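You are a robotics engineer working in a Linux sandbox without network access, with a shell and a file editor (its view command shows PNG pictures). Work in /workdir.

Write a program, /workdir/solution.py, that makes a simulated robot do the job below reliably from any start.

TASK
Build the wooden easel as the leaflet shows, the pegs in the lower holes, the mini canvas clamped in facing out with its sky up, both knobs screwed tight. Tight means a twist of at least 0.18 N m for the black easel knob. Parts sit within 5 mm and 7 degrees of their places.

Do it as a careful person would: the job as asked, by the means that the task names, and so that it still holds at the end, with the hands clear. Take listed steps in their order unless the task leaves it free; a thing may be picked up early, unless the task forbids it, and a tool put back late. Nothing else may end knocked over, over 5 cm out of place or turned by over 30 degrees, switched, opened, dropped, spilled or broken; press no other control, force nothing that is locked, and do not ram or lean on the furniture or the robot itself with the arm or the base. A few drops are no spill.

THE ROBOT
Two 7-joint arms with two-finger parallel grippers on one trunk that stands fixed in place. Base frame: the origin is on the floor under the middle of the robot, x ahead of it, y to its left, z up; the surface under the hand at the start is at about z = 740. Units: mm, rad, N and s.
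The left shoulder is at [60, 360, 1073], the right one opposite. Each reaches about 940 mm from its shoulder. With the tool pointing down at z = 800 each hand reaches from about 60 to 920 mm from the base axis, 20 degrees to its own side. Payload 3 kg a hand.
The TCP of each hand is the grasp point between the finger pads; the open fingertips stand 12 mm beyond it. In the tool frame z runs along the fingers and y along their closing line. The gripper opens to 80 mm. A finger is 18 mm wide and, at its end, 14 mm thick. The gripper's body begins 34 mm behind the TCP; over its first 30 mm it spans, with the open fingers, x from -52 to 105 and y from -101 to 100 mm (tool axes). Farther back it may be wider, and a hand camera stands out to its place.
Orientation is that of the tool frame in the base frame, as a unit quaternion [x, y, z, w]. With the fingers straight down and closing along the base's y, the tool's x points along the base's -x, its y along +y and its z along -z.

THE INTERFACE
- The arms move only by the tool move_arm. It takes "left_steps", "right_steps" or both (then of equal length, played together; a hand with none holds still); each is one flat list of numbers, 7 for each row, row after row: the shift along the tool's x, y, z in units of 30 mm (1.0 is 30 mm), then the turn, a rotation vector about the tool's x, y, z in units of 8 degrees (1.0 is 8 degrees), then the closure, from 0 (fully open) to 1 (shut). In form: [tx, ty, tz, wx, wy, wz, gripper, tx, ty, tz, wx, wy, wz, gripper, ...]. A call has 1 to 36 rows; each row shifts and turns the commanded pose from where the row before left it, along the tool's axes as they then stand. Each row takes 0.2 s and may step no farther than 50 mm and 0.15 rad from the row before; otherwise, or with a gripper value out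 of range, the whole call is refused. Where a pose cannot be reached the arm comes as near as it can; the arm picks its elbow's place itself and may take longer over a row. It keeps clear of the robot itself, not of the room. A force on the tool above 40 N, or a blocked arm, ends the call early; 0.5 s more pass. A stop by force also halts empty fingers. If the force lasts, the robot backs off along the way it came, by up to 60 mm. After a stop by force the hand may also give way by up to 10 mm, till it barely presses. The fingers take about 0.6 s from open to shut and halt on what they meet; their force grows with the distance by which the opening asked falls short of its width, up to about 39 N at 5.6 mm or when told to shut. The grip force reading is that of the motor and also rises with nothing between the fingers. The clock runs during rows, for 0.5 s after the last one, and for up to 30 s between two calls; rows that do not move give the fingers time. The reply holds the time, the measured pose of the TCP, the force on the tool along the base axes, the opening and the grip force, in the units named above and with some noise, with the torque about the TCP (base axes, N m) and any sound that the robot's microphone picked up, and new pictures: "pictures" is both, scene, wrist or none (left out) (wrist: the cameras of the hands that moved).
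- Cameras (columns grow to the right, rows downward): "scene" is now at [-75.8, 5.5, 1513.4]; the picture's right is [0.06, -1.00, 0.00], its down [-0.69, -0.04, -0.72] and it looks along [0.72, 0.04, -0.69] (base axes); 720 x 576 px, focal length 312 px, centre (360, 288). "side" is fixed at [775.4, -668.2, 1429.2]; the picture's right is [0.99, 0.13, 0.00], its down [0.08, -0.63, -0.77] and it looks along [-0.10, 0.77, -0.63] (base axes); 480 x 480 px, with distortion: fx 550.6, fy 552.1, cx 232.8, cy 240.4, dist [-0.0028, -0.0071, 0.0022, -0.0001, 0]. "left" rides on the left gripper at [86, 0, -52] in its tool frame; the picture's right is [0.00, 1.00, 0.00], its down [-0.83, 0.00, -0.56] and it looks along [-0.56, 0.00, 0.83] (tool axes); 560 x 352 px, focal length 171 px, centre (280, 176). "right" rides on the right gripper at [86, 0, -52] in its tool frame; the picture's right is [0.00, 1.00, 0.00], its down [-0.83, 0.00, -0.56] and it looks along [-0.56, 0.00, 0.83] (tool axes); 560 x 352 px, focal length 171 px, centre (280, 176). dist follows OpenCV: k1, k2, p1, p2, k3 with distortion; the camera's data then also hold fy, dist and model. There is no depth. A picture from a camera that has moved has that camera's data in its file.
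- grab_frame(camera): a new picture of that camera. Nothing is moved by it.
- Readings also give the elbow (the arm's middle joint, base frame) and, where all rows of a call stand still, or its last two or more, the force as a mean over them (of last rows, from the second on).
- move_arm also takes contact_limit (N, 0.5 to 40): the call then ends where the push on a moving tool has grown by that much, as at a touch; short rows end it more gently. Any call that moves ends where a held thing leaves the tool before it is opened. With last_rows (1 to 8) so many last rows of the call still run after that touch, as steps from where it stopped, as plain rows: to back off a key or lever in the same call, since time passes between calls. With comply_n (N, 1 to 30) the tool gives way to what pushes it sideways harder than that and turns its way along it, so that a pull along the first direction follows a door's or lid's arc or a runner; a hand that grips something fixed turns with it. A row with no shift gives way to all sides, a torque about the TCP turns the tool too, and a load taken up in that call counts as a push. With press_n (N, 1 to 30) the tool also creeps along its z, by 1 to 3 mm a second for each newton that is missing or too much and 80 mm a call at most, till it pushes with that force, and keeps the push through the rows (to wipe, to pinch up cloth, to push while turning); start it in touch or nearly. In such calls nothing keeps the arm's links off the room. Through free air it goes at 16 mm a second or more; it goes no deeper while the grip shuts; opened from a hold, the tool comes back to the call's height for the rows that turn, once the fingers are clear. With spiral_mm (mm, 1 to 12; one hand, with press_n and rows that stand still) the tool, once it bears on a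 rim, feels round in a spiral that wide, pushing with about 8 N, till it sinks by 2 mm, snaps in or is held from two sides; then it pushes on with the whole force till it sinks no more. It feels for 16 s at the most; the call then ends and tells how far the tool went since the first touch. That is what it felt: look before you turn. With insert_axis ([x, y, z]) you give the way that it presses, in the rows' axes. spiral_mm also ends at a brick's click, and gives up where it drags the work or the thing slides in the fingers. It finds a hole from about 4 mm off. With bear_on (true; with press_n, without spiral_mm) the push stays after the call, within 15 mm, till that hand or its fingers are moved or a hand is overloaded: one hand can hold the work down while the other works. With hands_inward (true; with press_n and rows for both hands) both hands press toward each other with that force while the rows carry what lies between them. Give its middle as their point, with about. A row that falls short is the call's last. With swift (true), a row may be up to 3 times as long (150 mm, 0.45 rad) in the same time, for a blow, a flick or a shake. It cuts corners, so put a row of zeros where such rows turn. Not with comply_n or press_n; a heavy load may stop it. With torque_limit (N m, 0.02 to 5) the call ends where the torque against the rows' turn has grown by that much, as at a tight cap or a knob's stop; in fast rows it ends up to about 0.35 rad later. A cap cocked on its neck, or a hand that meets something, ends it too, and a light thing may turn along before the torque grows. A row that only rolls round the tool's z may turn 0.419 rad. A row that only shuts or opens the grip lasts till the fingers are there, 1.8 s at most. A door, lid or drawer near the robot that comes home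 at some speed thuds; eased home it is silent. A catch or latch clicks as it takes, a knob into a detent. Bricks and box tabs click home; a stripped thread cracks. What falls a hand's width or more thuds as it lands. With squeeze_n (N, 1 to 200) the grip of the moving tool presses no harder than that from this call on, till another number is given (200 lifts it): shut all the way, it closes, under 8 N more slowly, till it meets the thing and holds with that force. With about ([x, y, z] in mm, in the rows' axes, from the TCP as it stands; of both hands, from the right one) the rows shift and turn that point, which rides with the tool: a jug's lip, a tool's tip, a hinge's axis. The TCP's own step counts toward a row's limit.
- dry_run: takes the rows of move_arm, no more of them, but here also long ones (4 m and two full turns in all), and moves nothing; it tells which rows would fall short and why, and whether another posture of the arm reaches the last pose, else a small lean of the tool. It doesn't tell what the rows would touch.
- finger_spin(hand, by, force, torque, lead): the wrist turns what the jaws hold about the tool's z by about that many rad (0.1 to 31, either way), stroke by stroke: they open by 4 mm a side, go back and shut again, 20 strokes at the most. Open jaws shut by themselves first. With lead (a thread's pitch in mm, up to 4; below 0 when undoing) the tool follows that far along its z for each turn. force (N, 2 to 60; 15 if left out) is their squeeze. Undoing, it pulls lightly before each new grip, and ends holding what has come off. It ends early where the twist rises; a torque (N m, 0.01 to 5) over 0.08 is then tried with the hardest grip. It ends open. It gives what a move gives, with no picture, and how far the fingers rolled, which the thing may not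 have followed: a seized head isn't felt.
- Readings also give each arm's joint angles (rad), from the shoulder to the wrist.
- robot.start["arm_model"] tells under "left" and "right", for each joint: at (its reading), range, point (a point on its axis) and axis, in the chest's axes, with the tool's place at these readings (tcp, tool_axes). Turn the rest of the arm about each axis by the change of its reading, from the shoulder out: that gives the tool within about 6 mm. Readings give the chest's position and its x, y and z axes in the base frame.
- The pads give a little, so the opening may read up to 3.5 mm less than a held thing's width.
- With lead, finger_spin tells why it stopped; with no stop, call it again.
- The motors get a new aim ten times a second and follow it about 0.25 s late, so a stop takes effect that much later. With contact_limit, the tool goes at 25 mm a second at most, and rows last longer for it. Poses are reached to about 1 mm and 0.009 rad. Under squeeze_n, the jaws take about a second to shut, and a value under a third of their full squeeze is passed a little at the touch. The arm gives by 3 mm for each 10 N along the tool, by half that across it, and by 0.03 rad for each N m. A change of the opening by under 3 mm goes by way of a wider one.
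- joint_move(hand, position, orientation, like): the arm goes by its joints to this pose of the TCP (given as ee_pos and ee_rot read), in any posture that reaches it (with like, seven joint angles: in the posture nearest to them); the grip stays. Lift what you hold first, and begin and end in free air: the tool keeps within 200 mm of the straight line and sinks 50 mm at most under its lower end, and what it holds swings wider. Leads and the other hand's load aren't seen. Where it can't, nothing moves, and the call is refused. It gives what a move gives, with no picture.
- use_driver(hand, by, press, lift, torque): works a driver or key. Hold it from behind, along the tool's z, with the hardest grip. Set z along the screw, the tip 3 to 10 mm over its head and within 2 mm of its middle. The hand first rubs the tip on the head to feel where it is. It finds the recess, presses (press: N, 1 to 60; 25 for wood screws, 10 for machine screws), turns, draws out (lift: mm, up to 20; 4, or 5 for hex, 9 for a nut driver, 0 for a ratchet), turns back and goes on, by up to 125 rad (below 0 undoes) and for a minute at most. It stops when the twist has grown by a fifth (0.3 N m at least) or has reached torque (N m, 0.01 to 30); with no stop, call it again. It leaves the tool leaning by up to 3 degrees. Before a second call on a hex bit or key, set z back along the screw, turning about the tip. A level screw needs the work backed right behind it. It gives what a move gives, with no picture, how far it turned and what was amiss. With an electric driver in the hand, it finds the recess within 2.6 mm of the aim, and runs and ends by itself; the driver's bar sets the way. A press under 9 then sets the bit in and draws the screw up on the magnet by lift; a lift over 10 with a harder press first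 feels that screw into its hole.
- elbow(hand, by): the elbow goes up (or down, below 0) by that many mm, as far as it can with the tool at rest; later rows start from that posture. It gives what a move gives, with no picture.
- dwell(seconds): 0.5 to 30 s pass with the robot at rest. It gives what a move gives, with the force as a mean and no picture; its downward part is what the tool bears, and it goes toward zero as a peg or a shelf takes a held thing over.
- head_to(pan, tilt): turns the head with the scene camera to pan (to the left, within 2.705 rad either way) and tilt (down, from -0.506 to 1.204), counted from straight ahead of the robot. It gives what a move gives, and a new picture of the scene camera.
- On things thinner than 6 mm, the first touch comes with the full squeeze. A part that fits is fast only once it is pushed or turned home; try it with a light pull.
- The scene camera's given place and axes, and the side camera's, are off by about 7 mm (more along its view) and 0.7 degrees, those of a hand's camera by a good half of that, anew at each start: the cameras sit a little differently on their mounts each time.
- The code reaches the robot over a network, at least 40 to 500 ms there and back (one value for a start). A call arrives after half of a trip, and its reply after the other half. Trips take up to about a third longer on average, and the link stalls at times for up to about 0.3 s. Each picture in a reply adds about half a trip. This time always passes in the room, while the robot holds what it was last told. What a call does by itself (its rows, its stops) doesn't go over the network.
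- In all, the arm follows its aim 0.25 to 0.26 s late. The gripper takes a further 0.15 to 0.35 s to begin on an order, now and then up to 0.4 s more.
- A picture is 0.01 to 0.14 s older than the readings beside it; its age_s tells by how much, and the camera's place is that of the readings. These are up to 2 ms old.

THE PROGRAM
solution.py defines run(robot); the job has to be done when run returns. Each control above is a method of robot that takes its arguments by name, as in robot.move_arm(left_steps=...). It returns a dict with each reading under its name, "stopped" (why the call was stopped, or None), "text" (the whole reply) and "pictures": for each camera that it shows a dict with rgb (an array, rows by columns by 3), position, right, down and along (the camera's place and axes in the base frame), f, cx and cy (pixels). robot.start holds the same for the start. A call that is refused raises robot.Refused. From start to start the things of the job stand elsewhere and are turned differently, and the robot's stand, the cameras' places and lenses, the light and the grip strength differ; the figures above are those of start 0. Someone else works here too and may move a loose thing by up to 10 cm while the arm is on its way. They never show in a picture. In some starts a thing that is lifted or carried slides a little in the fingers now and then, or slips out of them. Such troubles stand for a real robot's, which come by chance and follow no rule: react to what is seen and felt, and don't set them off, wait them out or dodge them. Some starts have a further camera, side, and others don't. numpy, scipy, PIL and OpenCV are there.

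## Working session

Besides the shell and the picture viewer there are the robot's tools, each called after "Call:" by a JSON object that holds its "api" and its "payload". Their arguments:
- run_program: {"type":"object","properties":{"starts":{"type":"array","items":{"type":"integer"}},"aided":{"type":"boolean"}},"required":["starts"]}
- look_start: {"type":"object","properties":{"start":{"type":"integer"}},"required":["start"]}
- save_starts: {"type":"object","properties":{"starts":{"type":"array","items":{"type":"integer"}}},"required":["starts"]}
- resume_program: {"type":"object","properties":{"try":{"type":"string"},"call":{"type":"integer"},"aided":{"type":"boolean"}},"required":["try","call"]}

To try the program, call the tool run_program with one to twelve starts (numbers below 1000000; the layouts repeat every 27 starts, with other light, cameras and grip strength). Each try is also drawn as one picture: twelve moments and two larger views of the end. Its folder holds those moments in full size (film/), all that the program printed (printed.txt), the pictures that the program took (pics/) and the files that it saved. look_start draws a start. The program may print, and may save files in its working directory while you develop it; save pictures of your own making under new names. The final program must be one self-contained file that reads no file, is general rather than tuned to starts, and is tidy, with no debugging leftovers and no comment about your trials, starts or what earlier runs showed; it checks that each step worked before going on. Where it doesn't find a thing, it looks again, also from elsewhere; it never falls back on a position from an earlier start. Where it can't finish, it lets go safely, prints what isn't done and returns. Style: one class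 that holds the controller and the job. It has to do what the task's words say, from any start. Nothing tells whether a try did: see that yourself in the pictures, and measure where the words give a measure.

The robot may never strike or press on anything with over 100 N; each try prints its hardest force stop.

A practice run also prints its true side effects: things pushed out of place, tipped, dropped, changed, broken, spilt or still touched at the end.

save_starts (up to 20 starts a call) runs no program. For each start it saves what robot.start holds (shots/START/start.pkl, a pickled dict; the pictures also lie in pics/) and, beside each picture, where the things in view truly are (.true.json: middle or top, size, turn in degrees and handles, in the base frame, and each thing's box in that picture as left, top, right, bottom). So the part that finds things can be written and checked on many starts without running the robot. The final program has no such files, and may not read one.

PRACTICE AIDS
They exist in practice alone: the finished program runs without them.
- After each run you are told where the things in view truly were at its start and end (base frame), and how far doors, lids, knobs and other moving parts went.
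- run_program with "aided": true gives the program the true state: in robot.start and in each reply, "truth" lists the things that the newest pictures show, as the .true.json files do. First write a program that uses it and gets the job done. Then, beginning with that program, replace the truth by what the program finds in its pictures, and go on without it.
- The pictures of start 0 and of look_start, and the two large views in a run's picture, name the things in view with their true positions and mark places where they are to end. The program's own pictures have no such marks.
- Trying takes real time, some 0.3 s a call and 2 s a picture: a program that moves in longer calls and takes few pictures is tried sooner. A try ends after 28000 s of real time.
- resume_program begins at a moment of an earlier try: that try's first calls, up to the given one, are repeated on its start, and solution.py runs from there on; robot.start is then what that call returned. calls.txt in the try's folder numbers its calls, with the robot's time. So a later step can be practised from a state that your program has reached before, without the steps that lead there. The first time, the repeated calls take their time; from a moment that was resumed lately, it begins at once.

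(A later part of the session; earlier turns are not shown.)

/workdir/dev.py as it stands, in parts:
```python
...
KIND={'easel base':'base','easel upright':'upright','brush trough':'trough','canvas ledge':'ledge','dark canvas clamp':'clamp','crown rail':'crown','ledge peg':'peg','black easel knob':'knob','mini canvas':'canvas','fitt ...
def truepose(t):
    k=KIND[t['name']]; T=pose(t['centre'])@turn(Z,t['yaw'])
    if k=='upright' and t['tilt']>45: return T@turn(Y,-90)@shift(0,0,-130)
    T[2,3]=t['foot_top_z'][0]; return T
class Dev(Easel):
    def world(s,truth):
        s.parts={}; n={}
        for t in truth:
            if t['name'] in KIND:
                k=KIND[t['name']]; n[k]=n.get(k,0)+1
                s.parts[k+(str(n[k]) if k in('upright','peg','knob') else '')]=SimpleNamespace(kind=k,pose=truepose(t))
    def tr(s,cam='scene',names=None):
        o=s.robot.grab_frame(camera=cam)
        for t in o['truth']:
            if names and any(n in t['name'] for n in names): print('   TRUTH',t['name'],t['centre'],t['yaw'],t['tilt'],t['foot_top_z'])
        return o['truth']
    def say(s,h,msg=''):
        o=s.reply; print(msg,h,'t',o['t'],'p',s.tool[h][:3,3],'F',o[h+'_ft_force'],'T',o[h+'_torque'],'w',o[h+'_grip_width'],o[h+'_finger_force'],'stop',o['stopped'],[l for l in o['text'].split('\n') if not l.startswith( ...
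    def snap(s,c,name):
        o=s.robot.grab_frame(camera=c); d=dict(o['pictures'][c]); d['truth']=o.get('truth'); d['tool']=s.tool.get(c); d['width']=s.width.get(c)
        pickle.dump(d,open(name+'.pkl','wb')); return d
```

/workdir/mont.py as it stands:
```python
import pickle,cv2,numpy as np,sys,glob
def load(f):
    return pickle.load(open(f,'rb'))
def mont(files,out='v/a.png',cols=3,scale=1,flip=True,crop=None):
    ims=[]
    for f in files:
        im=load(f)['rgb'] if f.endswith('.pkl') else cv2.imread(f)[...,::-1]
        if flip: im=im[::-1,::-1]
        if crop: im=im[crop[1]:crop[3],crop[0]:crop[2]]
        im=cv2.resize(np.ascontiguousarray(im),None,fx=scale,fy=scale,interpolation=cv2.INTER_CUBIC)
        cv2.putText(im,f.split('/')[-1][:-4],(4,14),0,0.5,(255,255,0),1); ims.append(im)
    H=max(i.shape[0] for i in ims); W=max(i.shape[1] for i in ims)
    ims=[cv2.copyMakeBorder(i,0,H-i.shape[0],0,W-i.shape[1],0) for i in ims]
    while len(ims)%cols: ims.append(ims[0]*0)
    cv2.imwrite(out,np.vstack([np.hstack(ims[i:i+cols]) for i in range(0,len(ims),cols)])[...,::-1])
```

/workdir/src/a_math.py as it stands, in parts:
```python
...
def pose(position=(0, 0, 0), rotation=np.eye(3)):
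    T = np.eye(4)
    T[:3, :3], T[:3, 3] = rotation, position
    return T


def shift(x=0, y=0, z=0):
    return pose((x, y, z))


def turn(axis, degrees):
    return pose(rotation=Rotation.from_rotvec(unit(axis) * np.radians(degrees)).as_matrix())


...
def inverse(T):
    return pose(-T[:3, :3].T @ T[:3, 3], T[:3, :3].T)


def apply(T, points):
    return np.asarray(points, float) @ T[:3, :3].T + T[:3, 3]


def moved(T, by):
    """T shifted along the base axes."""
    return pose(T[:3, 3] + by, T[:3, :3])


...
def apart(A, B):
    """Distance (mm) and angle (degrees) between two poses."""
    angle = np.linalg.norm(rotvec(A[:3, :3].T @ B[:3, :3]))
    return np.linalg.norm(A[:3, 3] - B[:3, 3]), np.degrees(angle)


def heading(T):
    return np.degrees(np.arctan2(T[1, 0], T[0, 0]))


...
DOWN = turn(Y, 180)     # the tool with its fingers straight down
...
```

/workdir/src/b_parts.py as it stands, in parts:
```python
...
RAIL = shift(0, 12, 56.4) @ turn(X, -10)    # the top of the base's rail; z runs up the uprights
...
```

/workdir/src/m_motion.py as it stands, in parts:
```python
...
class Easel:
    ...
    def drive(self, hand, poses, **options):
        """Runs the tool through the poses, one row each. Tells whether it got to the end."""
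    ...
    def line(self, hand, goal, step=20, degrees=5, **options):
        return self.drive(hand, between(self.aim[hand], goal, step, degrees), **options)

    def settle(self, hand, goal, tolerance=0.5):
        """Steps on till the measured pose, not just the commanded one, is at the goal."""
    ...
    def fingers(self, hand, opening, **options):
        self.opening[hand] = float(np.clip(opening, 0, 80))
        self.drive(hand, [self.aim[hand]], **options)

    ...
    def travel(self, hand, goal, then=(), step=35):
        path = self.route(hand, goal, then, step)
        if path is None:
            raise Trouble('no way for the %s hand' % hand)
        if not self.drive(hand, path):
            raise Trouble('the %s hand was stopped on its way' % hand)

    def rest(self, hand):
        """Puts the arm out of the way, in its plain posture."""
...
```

```bash
cd /workdir
cat >> dev.py <<'EOF'
    def pick(s,h,part,g,opening,lift=50):
        G=part.pose@g; s.opening[h]=opening
        s.travel(h,G@shift(0,0,-45),[G]); s.line(h,G,contact_limit=8); s.settle(h,G); s.say(h,'at')
        s.fingers(h,0); s.say(h,'shut'); part.in_tool=inverse(s.tool[h])@part.pose; s.held[h]=part
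        D=inverse(part.in_tool); print('   grip err',(inverse(g)@D)[:3,3]); part.in_tool[1,3]=inverse(g)[1,3]
        s.line(h,moved(G,lift*Z)); s.say(h,'lifted')
    def at(s,h,T): return T@inverse(s.held[h].in_tool)
    def release(s,h,opening,T):
        s.fingers(h,opening); s.held[h].pose=T; s.held[h]=None; s.say(h,'released')
EOF
cat > e3.py <<'EOF'
def run(robot):
    s=Dev(robot); s.world(s.tr('scene')+s.tr('left')); P=s.parts; h='left'
    for k in list(P):
        if k[:-1] in('upright','peg','knob') or k=='crown': del P[k]
    P['upright1']=SimpleNamespace(kind='upright',pose=pose((679,601,748))@turn(Y,-90)@shift(0,0,-130))
    P['upright2']=SimpleNamespace(kind='upright',pose=pose((680,539,748))@turn(Y,-90)@shift(0,0,-130))
    b=P['base']; g=RAIL@shift(0,0,-14)@turn(Z,180)@DOWN
    g=min((g,g@turn(Z,180)),key=lambda g:-(b.pose@g)[1,0])
    s.pick(h,b,g,66,15)
    B=pose((610,10,740))@turn(Z,-90); G=s.at(h,B)
    s.line(h,moved(G,15*Z)); s.line(h,moved(G,-3*Z),step=4,contact_limit=5); s.say(h,'down')
    s.release(h,60,B); s.line(h,G@shift(0,0,-60)); t=s.tr('left',['base'])
    B=truepose([x for x in t if x['name']=='easel base'][0]); b.pose=B
    for n,x in(('upright2',60),('upright1',-60)):
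        u=P[n]; g=shift(0,0,115)@turn(Y,-90)@shift(0,0,-5)@turn(Z,180)@turn(Y,-28)
        print('tool z in part',g[:3,2],'x',g[:3,0])
        if g[2,2]>0: g=g@turn(Y,56)
        s.pick(h,u,g,30)
        S=B@RAIL@shift(x,0,0)@turn(Z,180)
        G=s.at(h,S@shift(0,0,20)); s.travel(h,G,[s.at(h,S@shift(0,0,-30))],step=25)
        G=s.at(h,S@shift(0,0,3)); s.line(h,G); s.settle(h,G); s.say(h,'above'); print('   err',s.tool[h][:3,3]-G[:3,3]); s.snap(h,'above_'+n)
        s.line(h,s.at(h,S@shift(0,0,-40)),step=4,contact_limit=5); s.say(h,'in'); print('   foot',(inverse(S)@s.tool[h]@u.in_tool)[:3,3])
        axis=u.in_tool[:3,:3]@[0,0,-1]
        if (inverse(S)@s.tool[h]@u.in_tool)[2,3]>-3:
            s.drive(h,[s.aim[h]]*2,press_n=12,spiral_mm=3,insert_axis=axis.tolist()); s.say(h,'spiral'); print('   foot',(inverse(S)@s.tool[h]@u.in_tool)[:3,3])
        s.drive(h,[s.aim[h]]*10,press_n=20,insert_axis=axis.tolist()); s.say(h,'press'); print('   foot',(inverse(S)@s.tool[h]@u.in_tool)[:3,3])
        s.snap(h,'in_'+n)
        s.release(h,30,S@shift(0,0,-30)); s.line(h,s.aim[h]@shift(0,0,-60)); s.tr('left',['upright','base'])
EOF
cat src/a_math.py src/b_parts.py src/m_motion.py dev.py e3.py > solution.py; python -c "import solution"; tail -3 runs/010_start0/calls.txt
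```

```text
47 108.2 s move_arm
48 108.6 s grab_frame
49 110.5 s move_arm
```

Call:
{"api": "resume_program", "payload": {"try": "010_start0", "call": 49, "aided": true}}

```text
start 0: the program ran to its end; ended at 227 s after 53 calls; force stops 1, the hardest at 40 N; side effects: none; picture: runs/012_start0/film.png
truly, at the start (base frame, mm): easel base middle [800.0, 64.0, 770.0], turned -90.0 degrees; easel upright middle [559.0, 66.0, 748.0], turned 87.0 degrees; ledge peg middle [731.0, -98.0, 764.0], turned -132.0 degrees; easel upright middle [676.0, 37.0, 748.0], turned 91.0 degrees; ledge peg middle [798.0, -120.0, 764.0], turned -162.0 degrees; brush trough middle [586.0, 340.0, 747.0], turned -89.0 degrees; canvas ledge middle [671.0, 336.0, 751.0], turned -90.0 degrees; dark canvas clamp middle [750.0, 328.0, 751.0], turned 83.0 degrees; crown rail middle [908.0, 277.0, 746.0], turned -53.0 degrees; mini canvas middle [755.0, -250.0, 815.0], turned -110.0 degrees; black easel knob middle [612.0, -234.0, 782.0], turned -64.0 degrees; black easel knob middle [633.0, -277.0, 782.0], turned -64.0 degrees; fittings block middle [604.0, -216.0, 760.0], turned -64.0 degrees; slotted canvas block middle [755.0, -250.0, 757.0], turned -110.0 degrees; black canvas cradle middle [632.0, -467.0, 748.0], turned -90.0 degrees; black canvas cradle middle [632.0, -537.0, 748.0], turned -90.0 degrees
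truly, at the end (base frame, mm): easel base middle [609.0, 9.0, 770.0], turned -90.0 degrees; easel upright middle [639.0, 69.0, 895.0], turned -90.0 degrees; ledge peg middle [731.0, -98.0, 764.0], turned -132.0 degrees; easel upright middle [662.0, -21.0, 912.0], turned -86.0 degrees; ledge peg middle [798.0, -120.0, 764.0], turned -162.0 degrees; brush trough middle [586.0, 340.0, 747.0], turned -89.0 degrees; canvas ledge middle [671.0, 336.0, 751.0], turned -90.0 degrees; dark canvas clamp middle [750.0, 328.0, 751.0], turned 83.0 degrees; crown rail middle [873.0, 280.0, 746.0], turned -53.0 degrees; mini canvas middle [755.0, -250.0, 815.0], turned -110.0 degrees; black easel knob middle [612.0, -234.0, 782.0], turned -64.0 degrees; black easel knob middle [633.0, -277.0, 782.0], turned -64.0 degrees; fittings block middle [604.0, -216.0, 760.0], turned -64.0 degrees; black canvas cradle middle [632.0, -467.0, 748.0], turned -90.0 degrees; black canvas cradle middle [632.0, -537.0, 748.0], turned -90.0 degrees; slotted canvas block middle [755.0, -250.0, 757.0], turned -110.0 degrees
0.1, -0.5] T [0.01, 0.04, 0.0] w 30.7 0.1 stop None ["left joints allow a turn about the tool's z of: [2.793, -4.014]"]
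   TRUTH easel base [609.0, 9.0, 770.0] -90.0 0 [740.0, 800.0]
   TRUTH easel upright [679.0, 601.0, 748.0] 0.0 90 [740.0, 756.0]
   TRUTH easel upright [650.0, -24.0, 916.0] -87.0 18 [788.0, 1043.0]
tool z in part [-0.88 -0.    0.47] x [-0.47  0.   -0.88]
at left t 200.1 p [694.3 601.2 754.9] F [4.0, 0.1, 8.9] T [-0.03, -0.06, 0.05] w 30.6 0.2 stop None ["left joints allow a turn about the tool's z of: [0.873, -6.283]", 'stops so far: 1, the hardest at 40 N']
shut left t 201.6 p [693.3 600.8 754.9] F [0.6, -1.1, 10.6] T [-0.05, -0.02, 0.0] w 15.6 39.0 stop None ["left joints allow a turn about the tool's z of: [0.873, -6.283]", 'stops so far: 1, the hardest at 40 N']
   grip err [ 0.27  0.2  -2.01]
lifted left t 203.1 p [691.5 602.  798.3] F [0.6, 0.4, -0.5] T [-0.01, -0.02, 0.01] w 15.5 39.2 stop None ["left joints allow a turn about the tool's z of: [0.873, -6.283]", 'stops so far: 1, the hardest at 40 N']
above left t 215.2 p [642.1  76.5 913.3] F [0.4, -0.8, -0.1] T [0.01, 0.01, 0.0] w 15.5 39.5 stop None ["left joints allow a turn about the tool's z of: [2.618, -4.189]", 'stops so far: 1, the hardest at 40 N']
   err [0.49 0.6  0.  ]
in left t 218.9 p [636.1  76.3 881.1] F [0.3, 0.3, 0.0] T [-0.01, 0.02, 0.01] w 15.6 38.8 stop stopped in row 10 (left hand): the force on the tool changed by as much as was asked; the commanded pose now lies on the row's line, as far along as the tool got ["left joints allow a turn about the tool's z of: [2.618, -4.189]", 'stops so far: 1, the hardest at 40 N', "stopped in row 10 (left hand): the force on the tool changed by as much as was asked; the commanded pose now lies on the row's line, as far along as the tool got"]
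   foot [  0.29  -0.08 -29.66]
press left t 221.8 p [636.4  76.7 880.8] F [-0.5, 0.3, 21.0] T [-0.09, 0.16, 0.01] w 15.6 38.9 stop None ["left joints allow a turn about the tool's z of: [2.618, -4.189]", 'stops so far: 1, the hardest at 40 N']
   foot [  0.1   -0.57 -29.86]
released left t 224.7 p [636.2  76.8 881. ] F [-0.1, 0.1, -0.4] T [0.04, 0.03, -0.04] w 30.5 0.1 stop None ["left joints allow a turn about the tool's z of: [2.618, -4.189]", 'stops so far: 1, the hardest at 40 N']
   TRUTH easel base [609.0, 9.0, 770.0] -90.0 0 [740.0, 800.0]
   TRUTH easel upright [639.0, 69.0, 895.0] -90.0 10 [766.0, 1024.0]
   TRUTH easel upright [662.0, -21.0, 912.0] -86.0 24 [789.0, 1036.0]
```

```bash
cd /workdir && sed -e 's/\["left joints allow[^"]*"//' -e 's/; the commanded pose now lies[^[]*//' runs/012_start0/printed.txt | cut -c1-420; cat runs/012_start0/calls.txt | sed -n 50,110p | tr '\n' ';'
```

```text
at left t 122.4 p [720.   63.6 782.5] F [0.4, -0.1, 0.3] T [-0.06, 0.02, -0.04] w 65.9 0.1 stop None ]
shut left t 124.4 p [720.   63.4 782.5] F [-1.5, 0.3, 0.7] T [0.0, -0.16, -0.07] w 39.8 38.9 stop None ]
   grip err [-0.76 -0.55  0.21]
lifted left t 125.7 p [720.3  64.1 797. ] F [0.0, 0.7, -5.6] T [-0.01, -0.08, 0.02] w 39.9 38.5 stop None ]
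down left t 129.8 p [619.3   9.1 783.2] F [0.1, -0.6, -6.6] T [0.04, -0.03, 0.0] w 39.9 38.3 stop stopped in row 5 (left hand): the force on the tool changed by as much as was asked
released left t 131.3 p [619.5   9.  783.4] F [0.1, -0.6, -0.5] T [0.04, -0.01, 0.03] w 59.9 0.0 stop None ]
   TRUTH easel base [609.0, 9.0, 770.0] -90.0 0 [740.0, 800.0]
tool z in part [-0.88 -0.    0.47] x [-0.47  0.   -0.88]
at left t 144.2 p [695.8 538.8 755. ] F [0.5, -0.4, 12.0] T [-0.08, 0.03, -0.01] w 29.7 0.0 stop None ]
shut left t 145.7 p [695.4 537.5 755. ] F [0.2, -1.6, 13.2] T [-0.05, 0.12, -0.05] w 15.3 39.0 stop None ]
   grip err [ 1.29  1.5  -1.58]
lifted left t 147.2 p [693.4 538.2 797.1] F [-0.3, 0.5, -0.1] T [0.0, 0.04, 0.01] w 15.3 39.0 stop None ]
above left t 160.0 p [642.  -44.4 911.5] F [0.0, 0.4, -1.1] T [0.03, 0.01, -0.02] w 15.3 39.3 stop None ]
   err [ 0.58 -0.4  -0.71]
in left t 162.0 p [640.9 -44.7 909.3] F [-0.1, -0.1, 0.4] T [0.0, 0.02, -0.02] w 15.3 39.3 stop stopped in row 3 (left hand): the force on the tool changed by as much as was asked
   foot [-1.45  0.18  0.09]
spiral left t 179.5 p [640.9 -43.  907.8] F [-0.5, -0.6, 9.0] T [-0.19, 0.19, 0.02] w 15.4 39.2 stop None , 'the left tool went since the first touch: [-0.2, 1.7, -1.4]']
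   foot [ 0.14 -0.21 -1.38]
press left t 182.4 p [641.5 -42.1 907.3] F [1.4, 2.1, 19.0] T [-0.15, 0.07, -0.03] w 15.4 38.9 stop None ]
   foot [ 0.51 -1.57 -1.73]
released left t 185.5 p [641.9 -41.4 907.4] F [0.2, 0.1, -0.5] T [0.01, 0.04, 0.0] w 30.7 0.1 stop None ]
   TRUTH easel base [609.0, 9.0, 770.0] -90.0 0 [740.0, 800.0]
   TRUTH easel upright [679.0, 601.0, 748.0] 0.0 90 [740.0, 756.0]
   TRUTH easel upright [650.0, -24.0, 916.0] -87.0 18 [788.0, 1043.0]
tool z in part [-0.88 -0.    0.47] x [-0.47  0.   -0.88]
at left t 200.1 p [694.3 601.2 754.9] F [4.0, 0.1, 8.9] T [-0.03, -0.06, 0.05] w 30.6 0.2 stop None , 'stops so far: 1, the hardest at 40 N']
shut left t 201.6 p [693.3 600.8 754.9] F [0.6, -1.1, 10.6] T [-0.05, -0.02, 0.0] w 15.6 39.0 stop None , 'stops so far: 1, the hardest at 40 N']
   grip err [ 0.27  0.2  -2.01]
lifted left t 203.1 p [691.5 602.  798.3] F [0.6, 0.4, -0.5] T [-0.01, -0.02, 0.01] w 15.5 39.2 stop None , 'stops so far: 1, the hardest at 40 N']
above left t 215.2 p [642.1  76.5 913.3] F [0.4, -0.8, -0.1] T [0.01, 0.01, 0.0] w 15.5 39.5 stop None , 'stops so far: 1, the hardest at 40 N']
   err [0.49 0.6  0.  ]
in left t 218.9 p [636.1  76.3 881.1] F [0.3, 0.3, 0.0] T [-0.01, 0.02, 0.01] w 15.6 38.8 stop stopped in row 10 (left hand): the force on the tool changed by as much as was asked
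   foot [  0.29  -0.08 -29.66]
press left t 221.8 p [636.4  76.7 880.8] F [-0.5, 0.3, 21.0] T [-0.09, 0.16, 0.01] w 15.6 38.9 stop None , 'stops so far: 1, the hardest at 40 N']
   foot [  0.1   -0.57 -29.86]
released left t 224.7 p [636.2  76.8 881. ] F [-0.1, 0.1, -0.4] T [0.04, 0.03, -0.04] w 30.5 0.1 stop None , 'stops so far: 1, the hardest at 40 N']
   TRUTH easel base [609.0, 9.0, 770.0] -90.0 0 [740.0, 800.0]
   TRUTH easel upright [639.0, 69.0, 895.0] -90.0 10 [766.0, 1024.0]
   TRUTH easel upright [662.0, -21.0, 912.0] -86.0 24 [789.0, 1036.0]
50 110.8 s grab_frame;51 111.4 s grab_frame;52 116.3 s move_arm;53 119.1 s move_arm;54 120.2 s move_arm;55 121.3 s move_arm;56 122.4 s move_arm;57 124.4 s move_arm;58 125.7 s move_arm;59 127.8 s move_arm;60 129.8 s move_arm;61 131.3 s move_arm;62 132.8 s move_arm;63 133.2 s grab_frame;64 138.1 s move_arm;65 140.9 s move_arm;66 142.0 s move_arm;67 143.1 s move_arm;68 144.2 s move_arm;69 145.7 s move_arm;70 147.2 s move_arm;71 155.4 s move_arm;72 156.7 s move_arm;73 157.8 s move_arm;74 158.9 s move_arm;75 160.0 s move_arm;76 160.4 s grab_frame;77 162.0 s move_arm;78 179.5 s move_arm;79 182.4 s move_arm;80 182.8 s grab_frame;81 185.5 s move_arm;82 187.2 s move_arm;83 187.6 s grab_frame;84 193.9 s move_arm;85 196.8 s move_arm;86 197.9 s move_arm;87 199.0 s move_arm;88 200.1 s move_arm;89 201.6 s move_arm;90 203.1 s move_arm;91 210.8 s move_arm;92 211.9 s move_arm;93 213.0 s move_arm;94 214.1 s move_arm;95 215.2 s move_arm;96 215.6 s grab_frame;97 218.9 s move_arm;98 221.8 s move_arm;99 222.2 s grab_frame;100 224.7 s move_arm;101 226.4 s move_arm;102 226.8 s grab_frame;
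```

View /workdir/runs/012_start0/film.png

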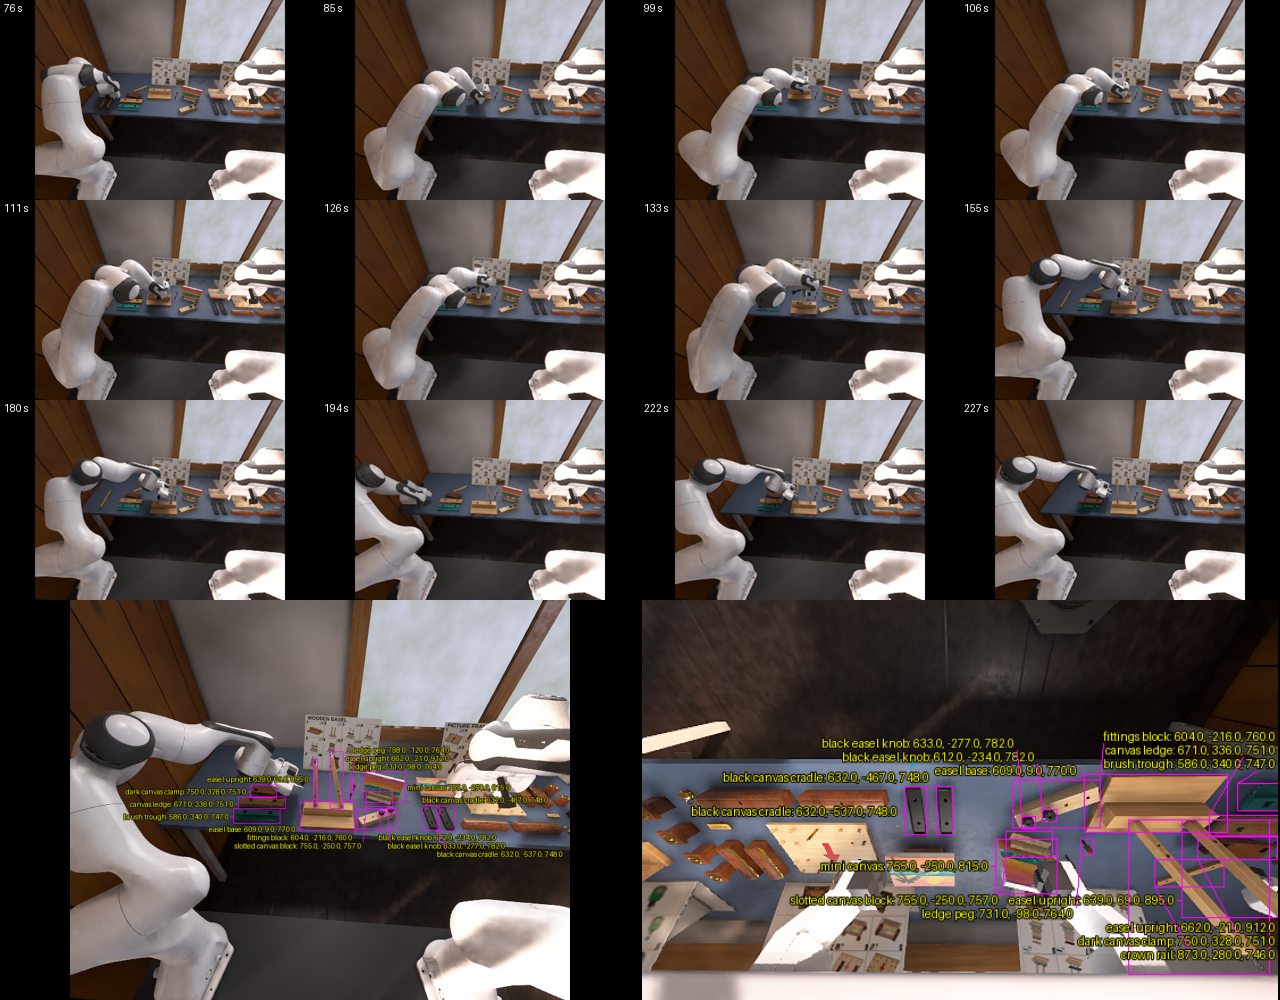

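```bash
cd /workdir && python -c "
from mont import *
r='runs/012_start0/'
mont([r+n+'.pkl' for n in('above_upright2','in_upright2','above_upright1','in_upright1')],cols=2,scale=1.5,flip=False)
for n in('above_upright2','in_upright2','above_upright1','in_upright1'):
    print([(t['centre'],t['yaw'],t['tilt']) for t in load(r+n+'.pkl')['truth'] if 'upr' in t['name']])
"
```

```text
[([679.0, 601.0, 748.0], 0.0, 90), ([645.0, -51.0, 927.0], -90.0, 10)]
[([679.0, 601.0, 748.0], 0.0, 90), ([644.0, -48.0, 924.0], -90.0, 10)]
[([644.0, 70.0, 927.0], -90.0, 10), ([652.0, -23.0, 915.0], -87.0, 19)]
[([639.0, 70.0, 895.0], -90.0, 10), ([660.0, -22.0, 913.0], -86.0, 22)]
```

View /workdir/v/a.png

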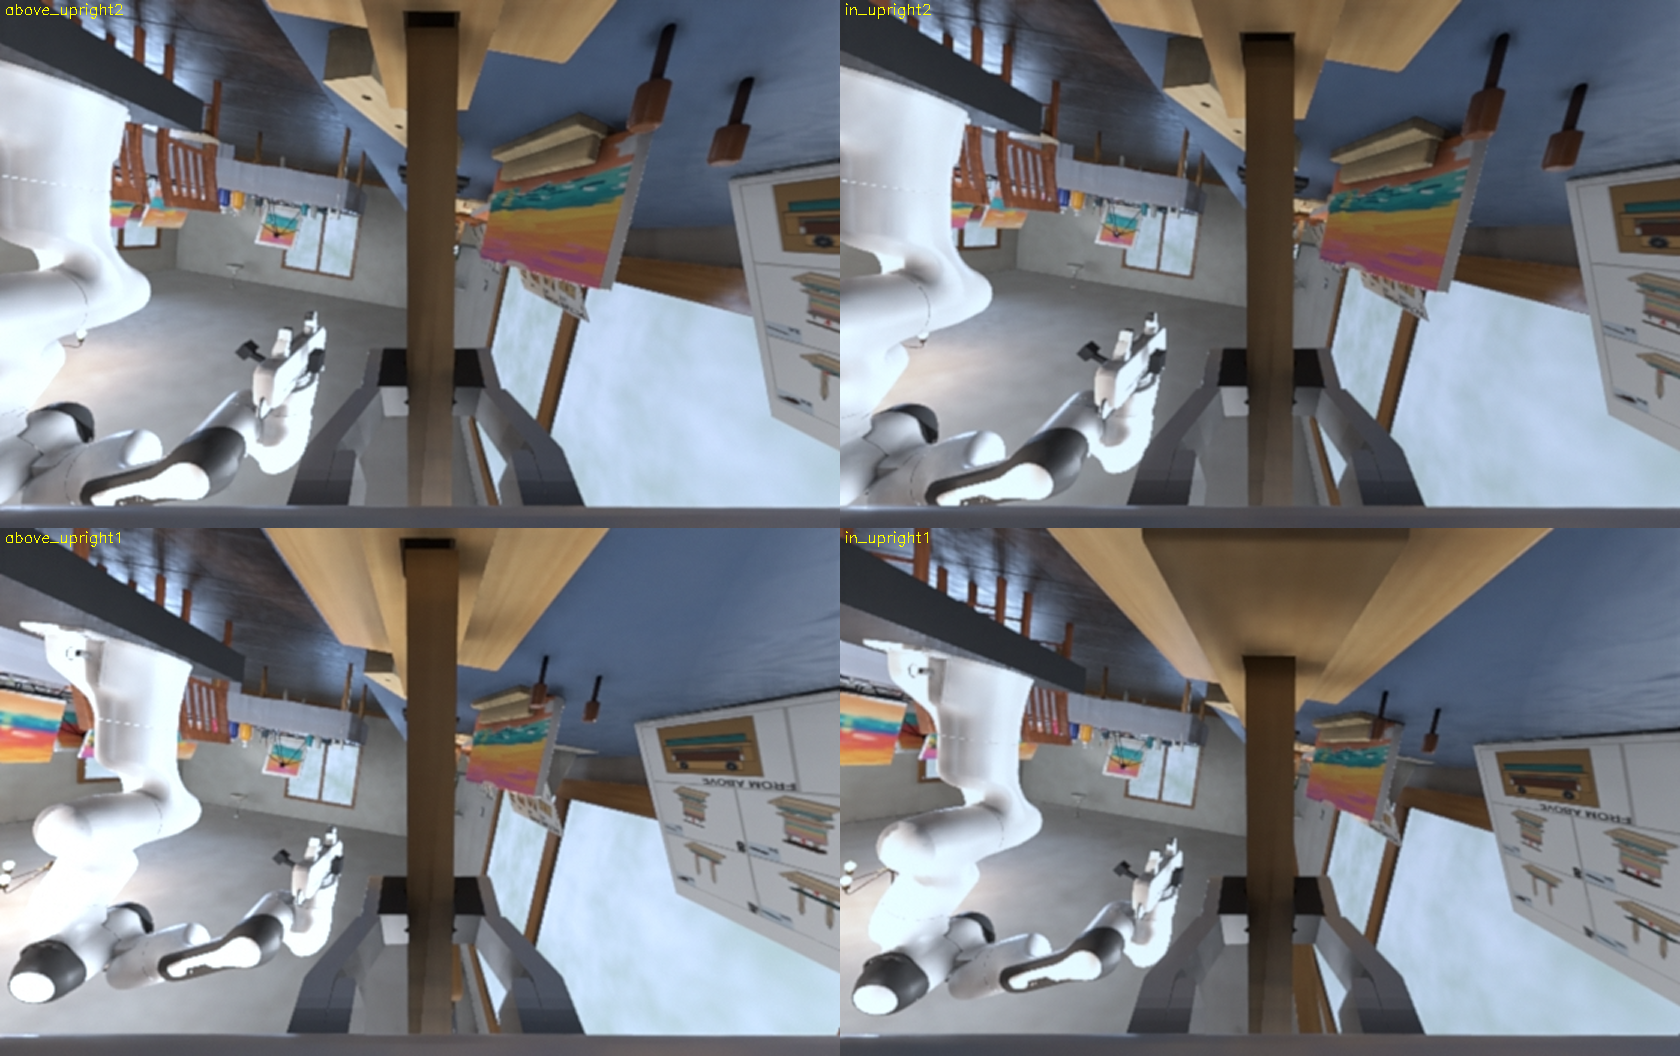

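```bash
cd /workdir
cat > e4.py <<'EOF'
def run(robot):
    s=Dev(robot); tr=robot.start['truth']; s.rest('right'); s.rest('left'); s.world(s.tr('scene')); P=s.parts; h='left'
    s.say=lambda *a:None
    for n,g,op in(('upright1',shift(0,0,125)@turn(Y,-90)@shift(0,0,-5.5),30),('upright2',shift(0,0,125)@turn(Y,-90)@shift(0,0,-5.5),30),('trough',shift(0,-31.3,17.5)@DOWN,16),('ledge',shift(0,-22.5,29)@DOWN,18),('clamp',shift(0,0,19)@DOWN,66)):
        u=P[n]; name=[k for k in KIND if KIND[k]==u.kind][0]
        def true():
            c=[t for t in s.robot.grab_frame(camera=h)['truth'] if t['name']==name]
            ref=(s.tool[h]@u.in_tool if s.held[h] else u.pose)@shift(0,0,130 if u.kind=='upright' else 10)
            return min(c,key=lambda t:np.linalg.norm(t['centre']-ref[:3,3])) if c else None
        g=min((g,g@turn(Z,180)),key=lambda g:(u.pose@g)[0,0]+0.5*(u.pose@g)[1,0])
        try:
            s.opening[h]=op; s.travel(h,u.pose@g@shift(0,0,-45)); t=true(); N=truepose(t)
            if apart(N,u.pose)[0]>2: print(n,'MOVED',N[:3,3]-u.pose[:3,3],heading(N)-heading(u.pose)); u.pose=N
            G=u.pose@g; s.travel(h,G@shift(0,0,-45)); s.line(h,G,contact_limit=8); s.fingers(h,0); s.fingers(h,0); u.in_tool=inverse(s.tool[h])@u.pose; s.held[h]=u
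            t=true(); c0=apply(inverse(s.tool[h]),t['centre']); y0=t['yaw']; out=[f"{n} w {s.width[h]} f {s.reply[h+'_finger_force']}"]
            for d in((0,0,30),(0,0,90),(-40,100,150),(-40,-100,180),(0,0,60)):
                ok=s.line(h,moved(G,d),step=25); t=true()
                out.append(f"{apply(inverse(s.tool[h]),t['centre'])-c0} y{t['yaw']-y0:.0f} t{t['tilt']}" if t else 'unseen')
                if not ok: out.append(f"STOP {s.reply['stopped']} at {s.tool[h][:3,3]} w {s.width[h]} {t} {s.reply['text'][-200:]}"); break
            print(' | '.join(out))
            if ok: s.line(h,G,contact_limit=3)
            s.fingers(h,op); s.held[h]=None; s.line(h,moved(s.aim[h],50*Z))
        except Trouble as e: print(n,e)
EOF
cat src/a_math.py src/b_parts.py src/m_motion.py dev.py e4.py > solution.py; python -c "import solution"
```

```text
(no output)
```

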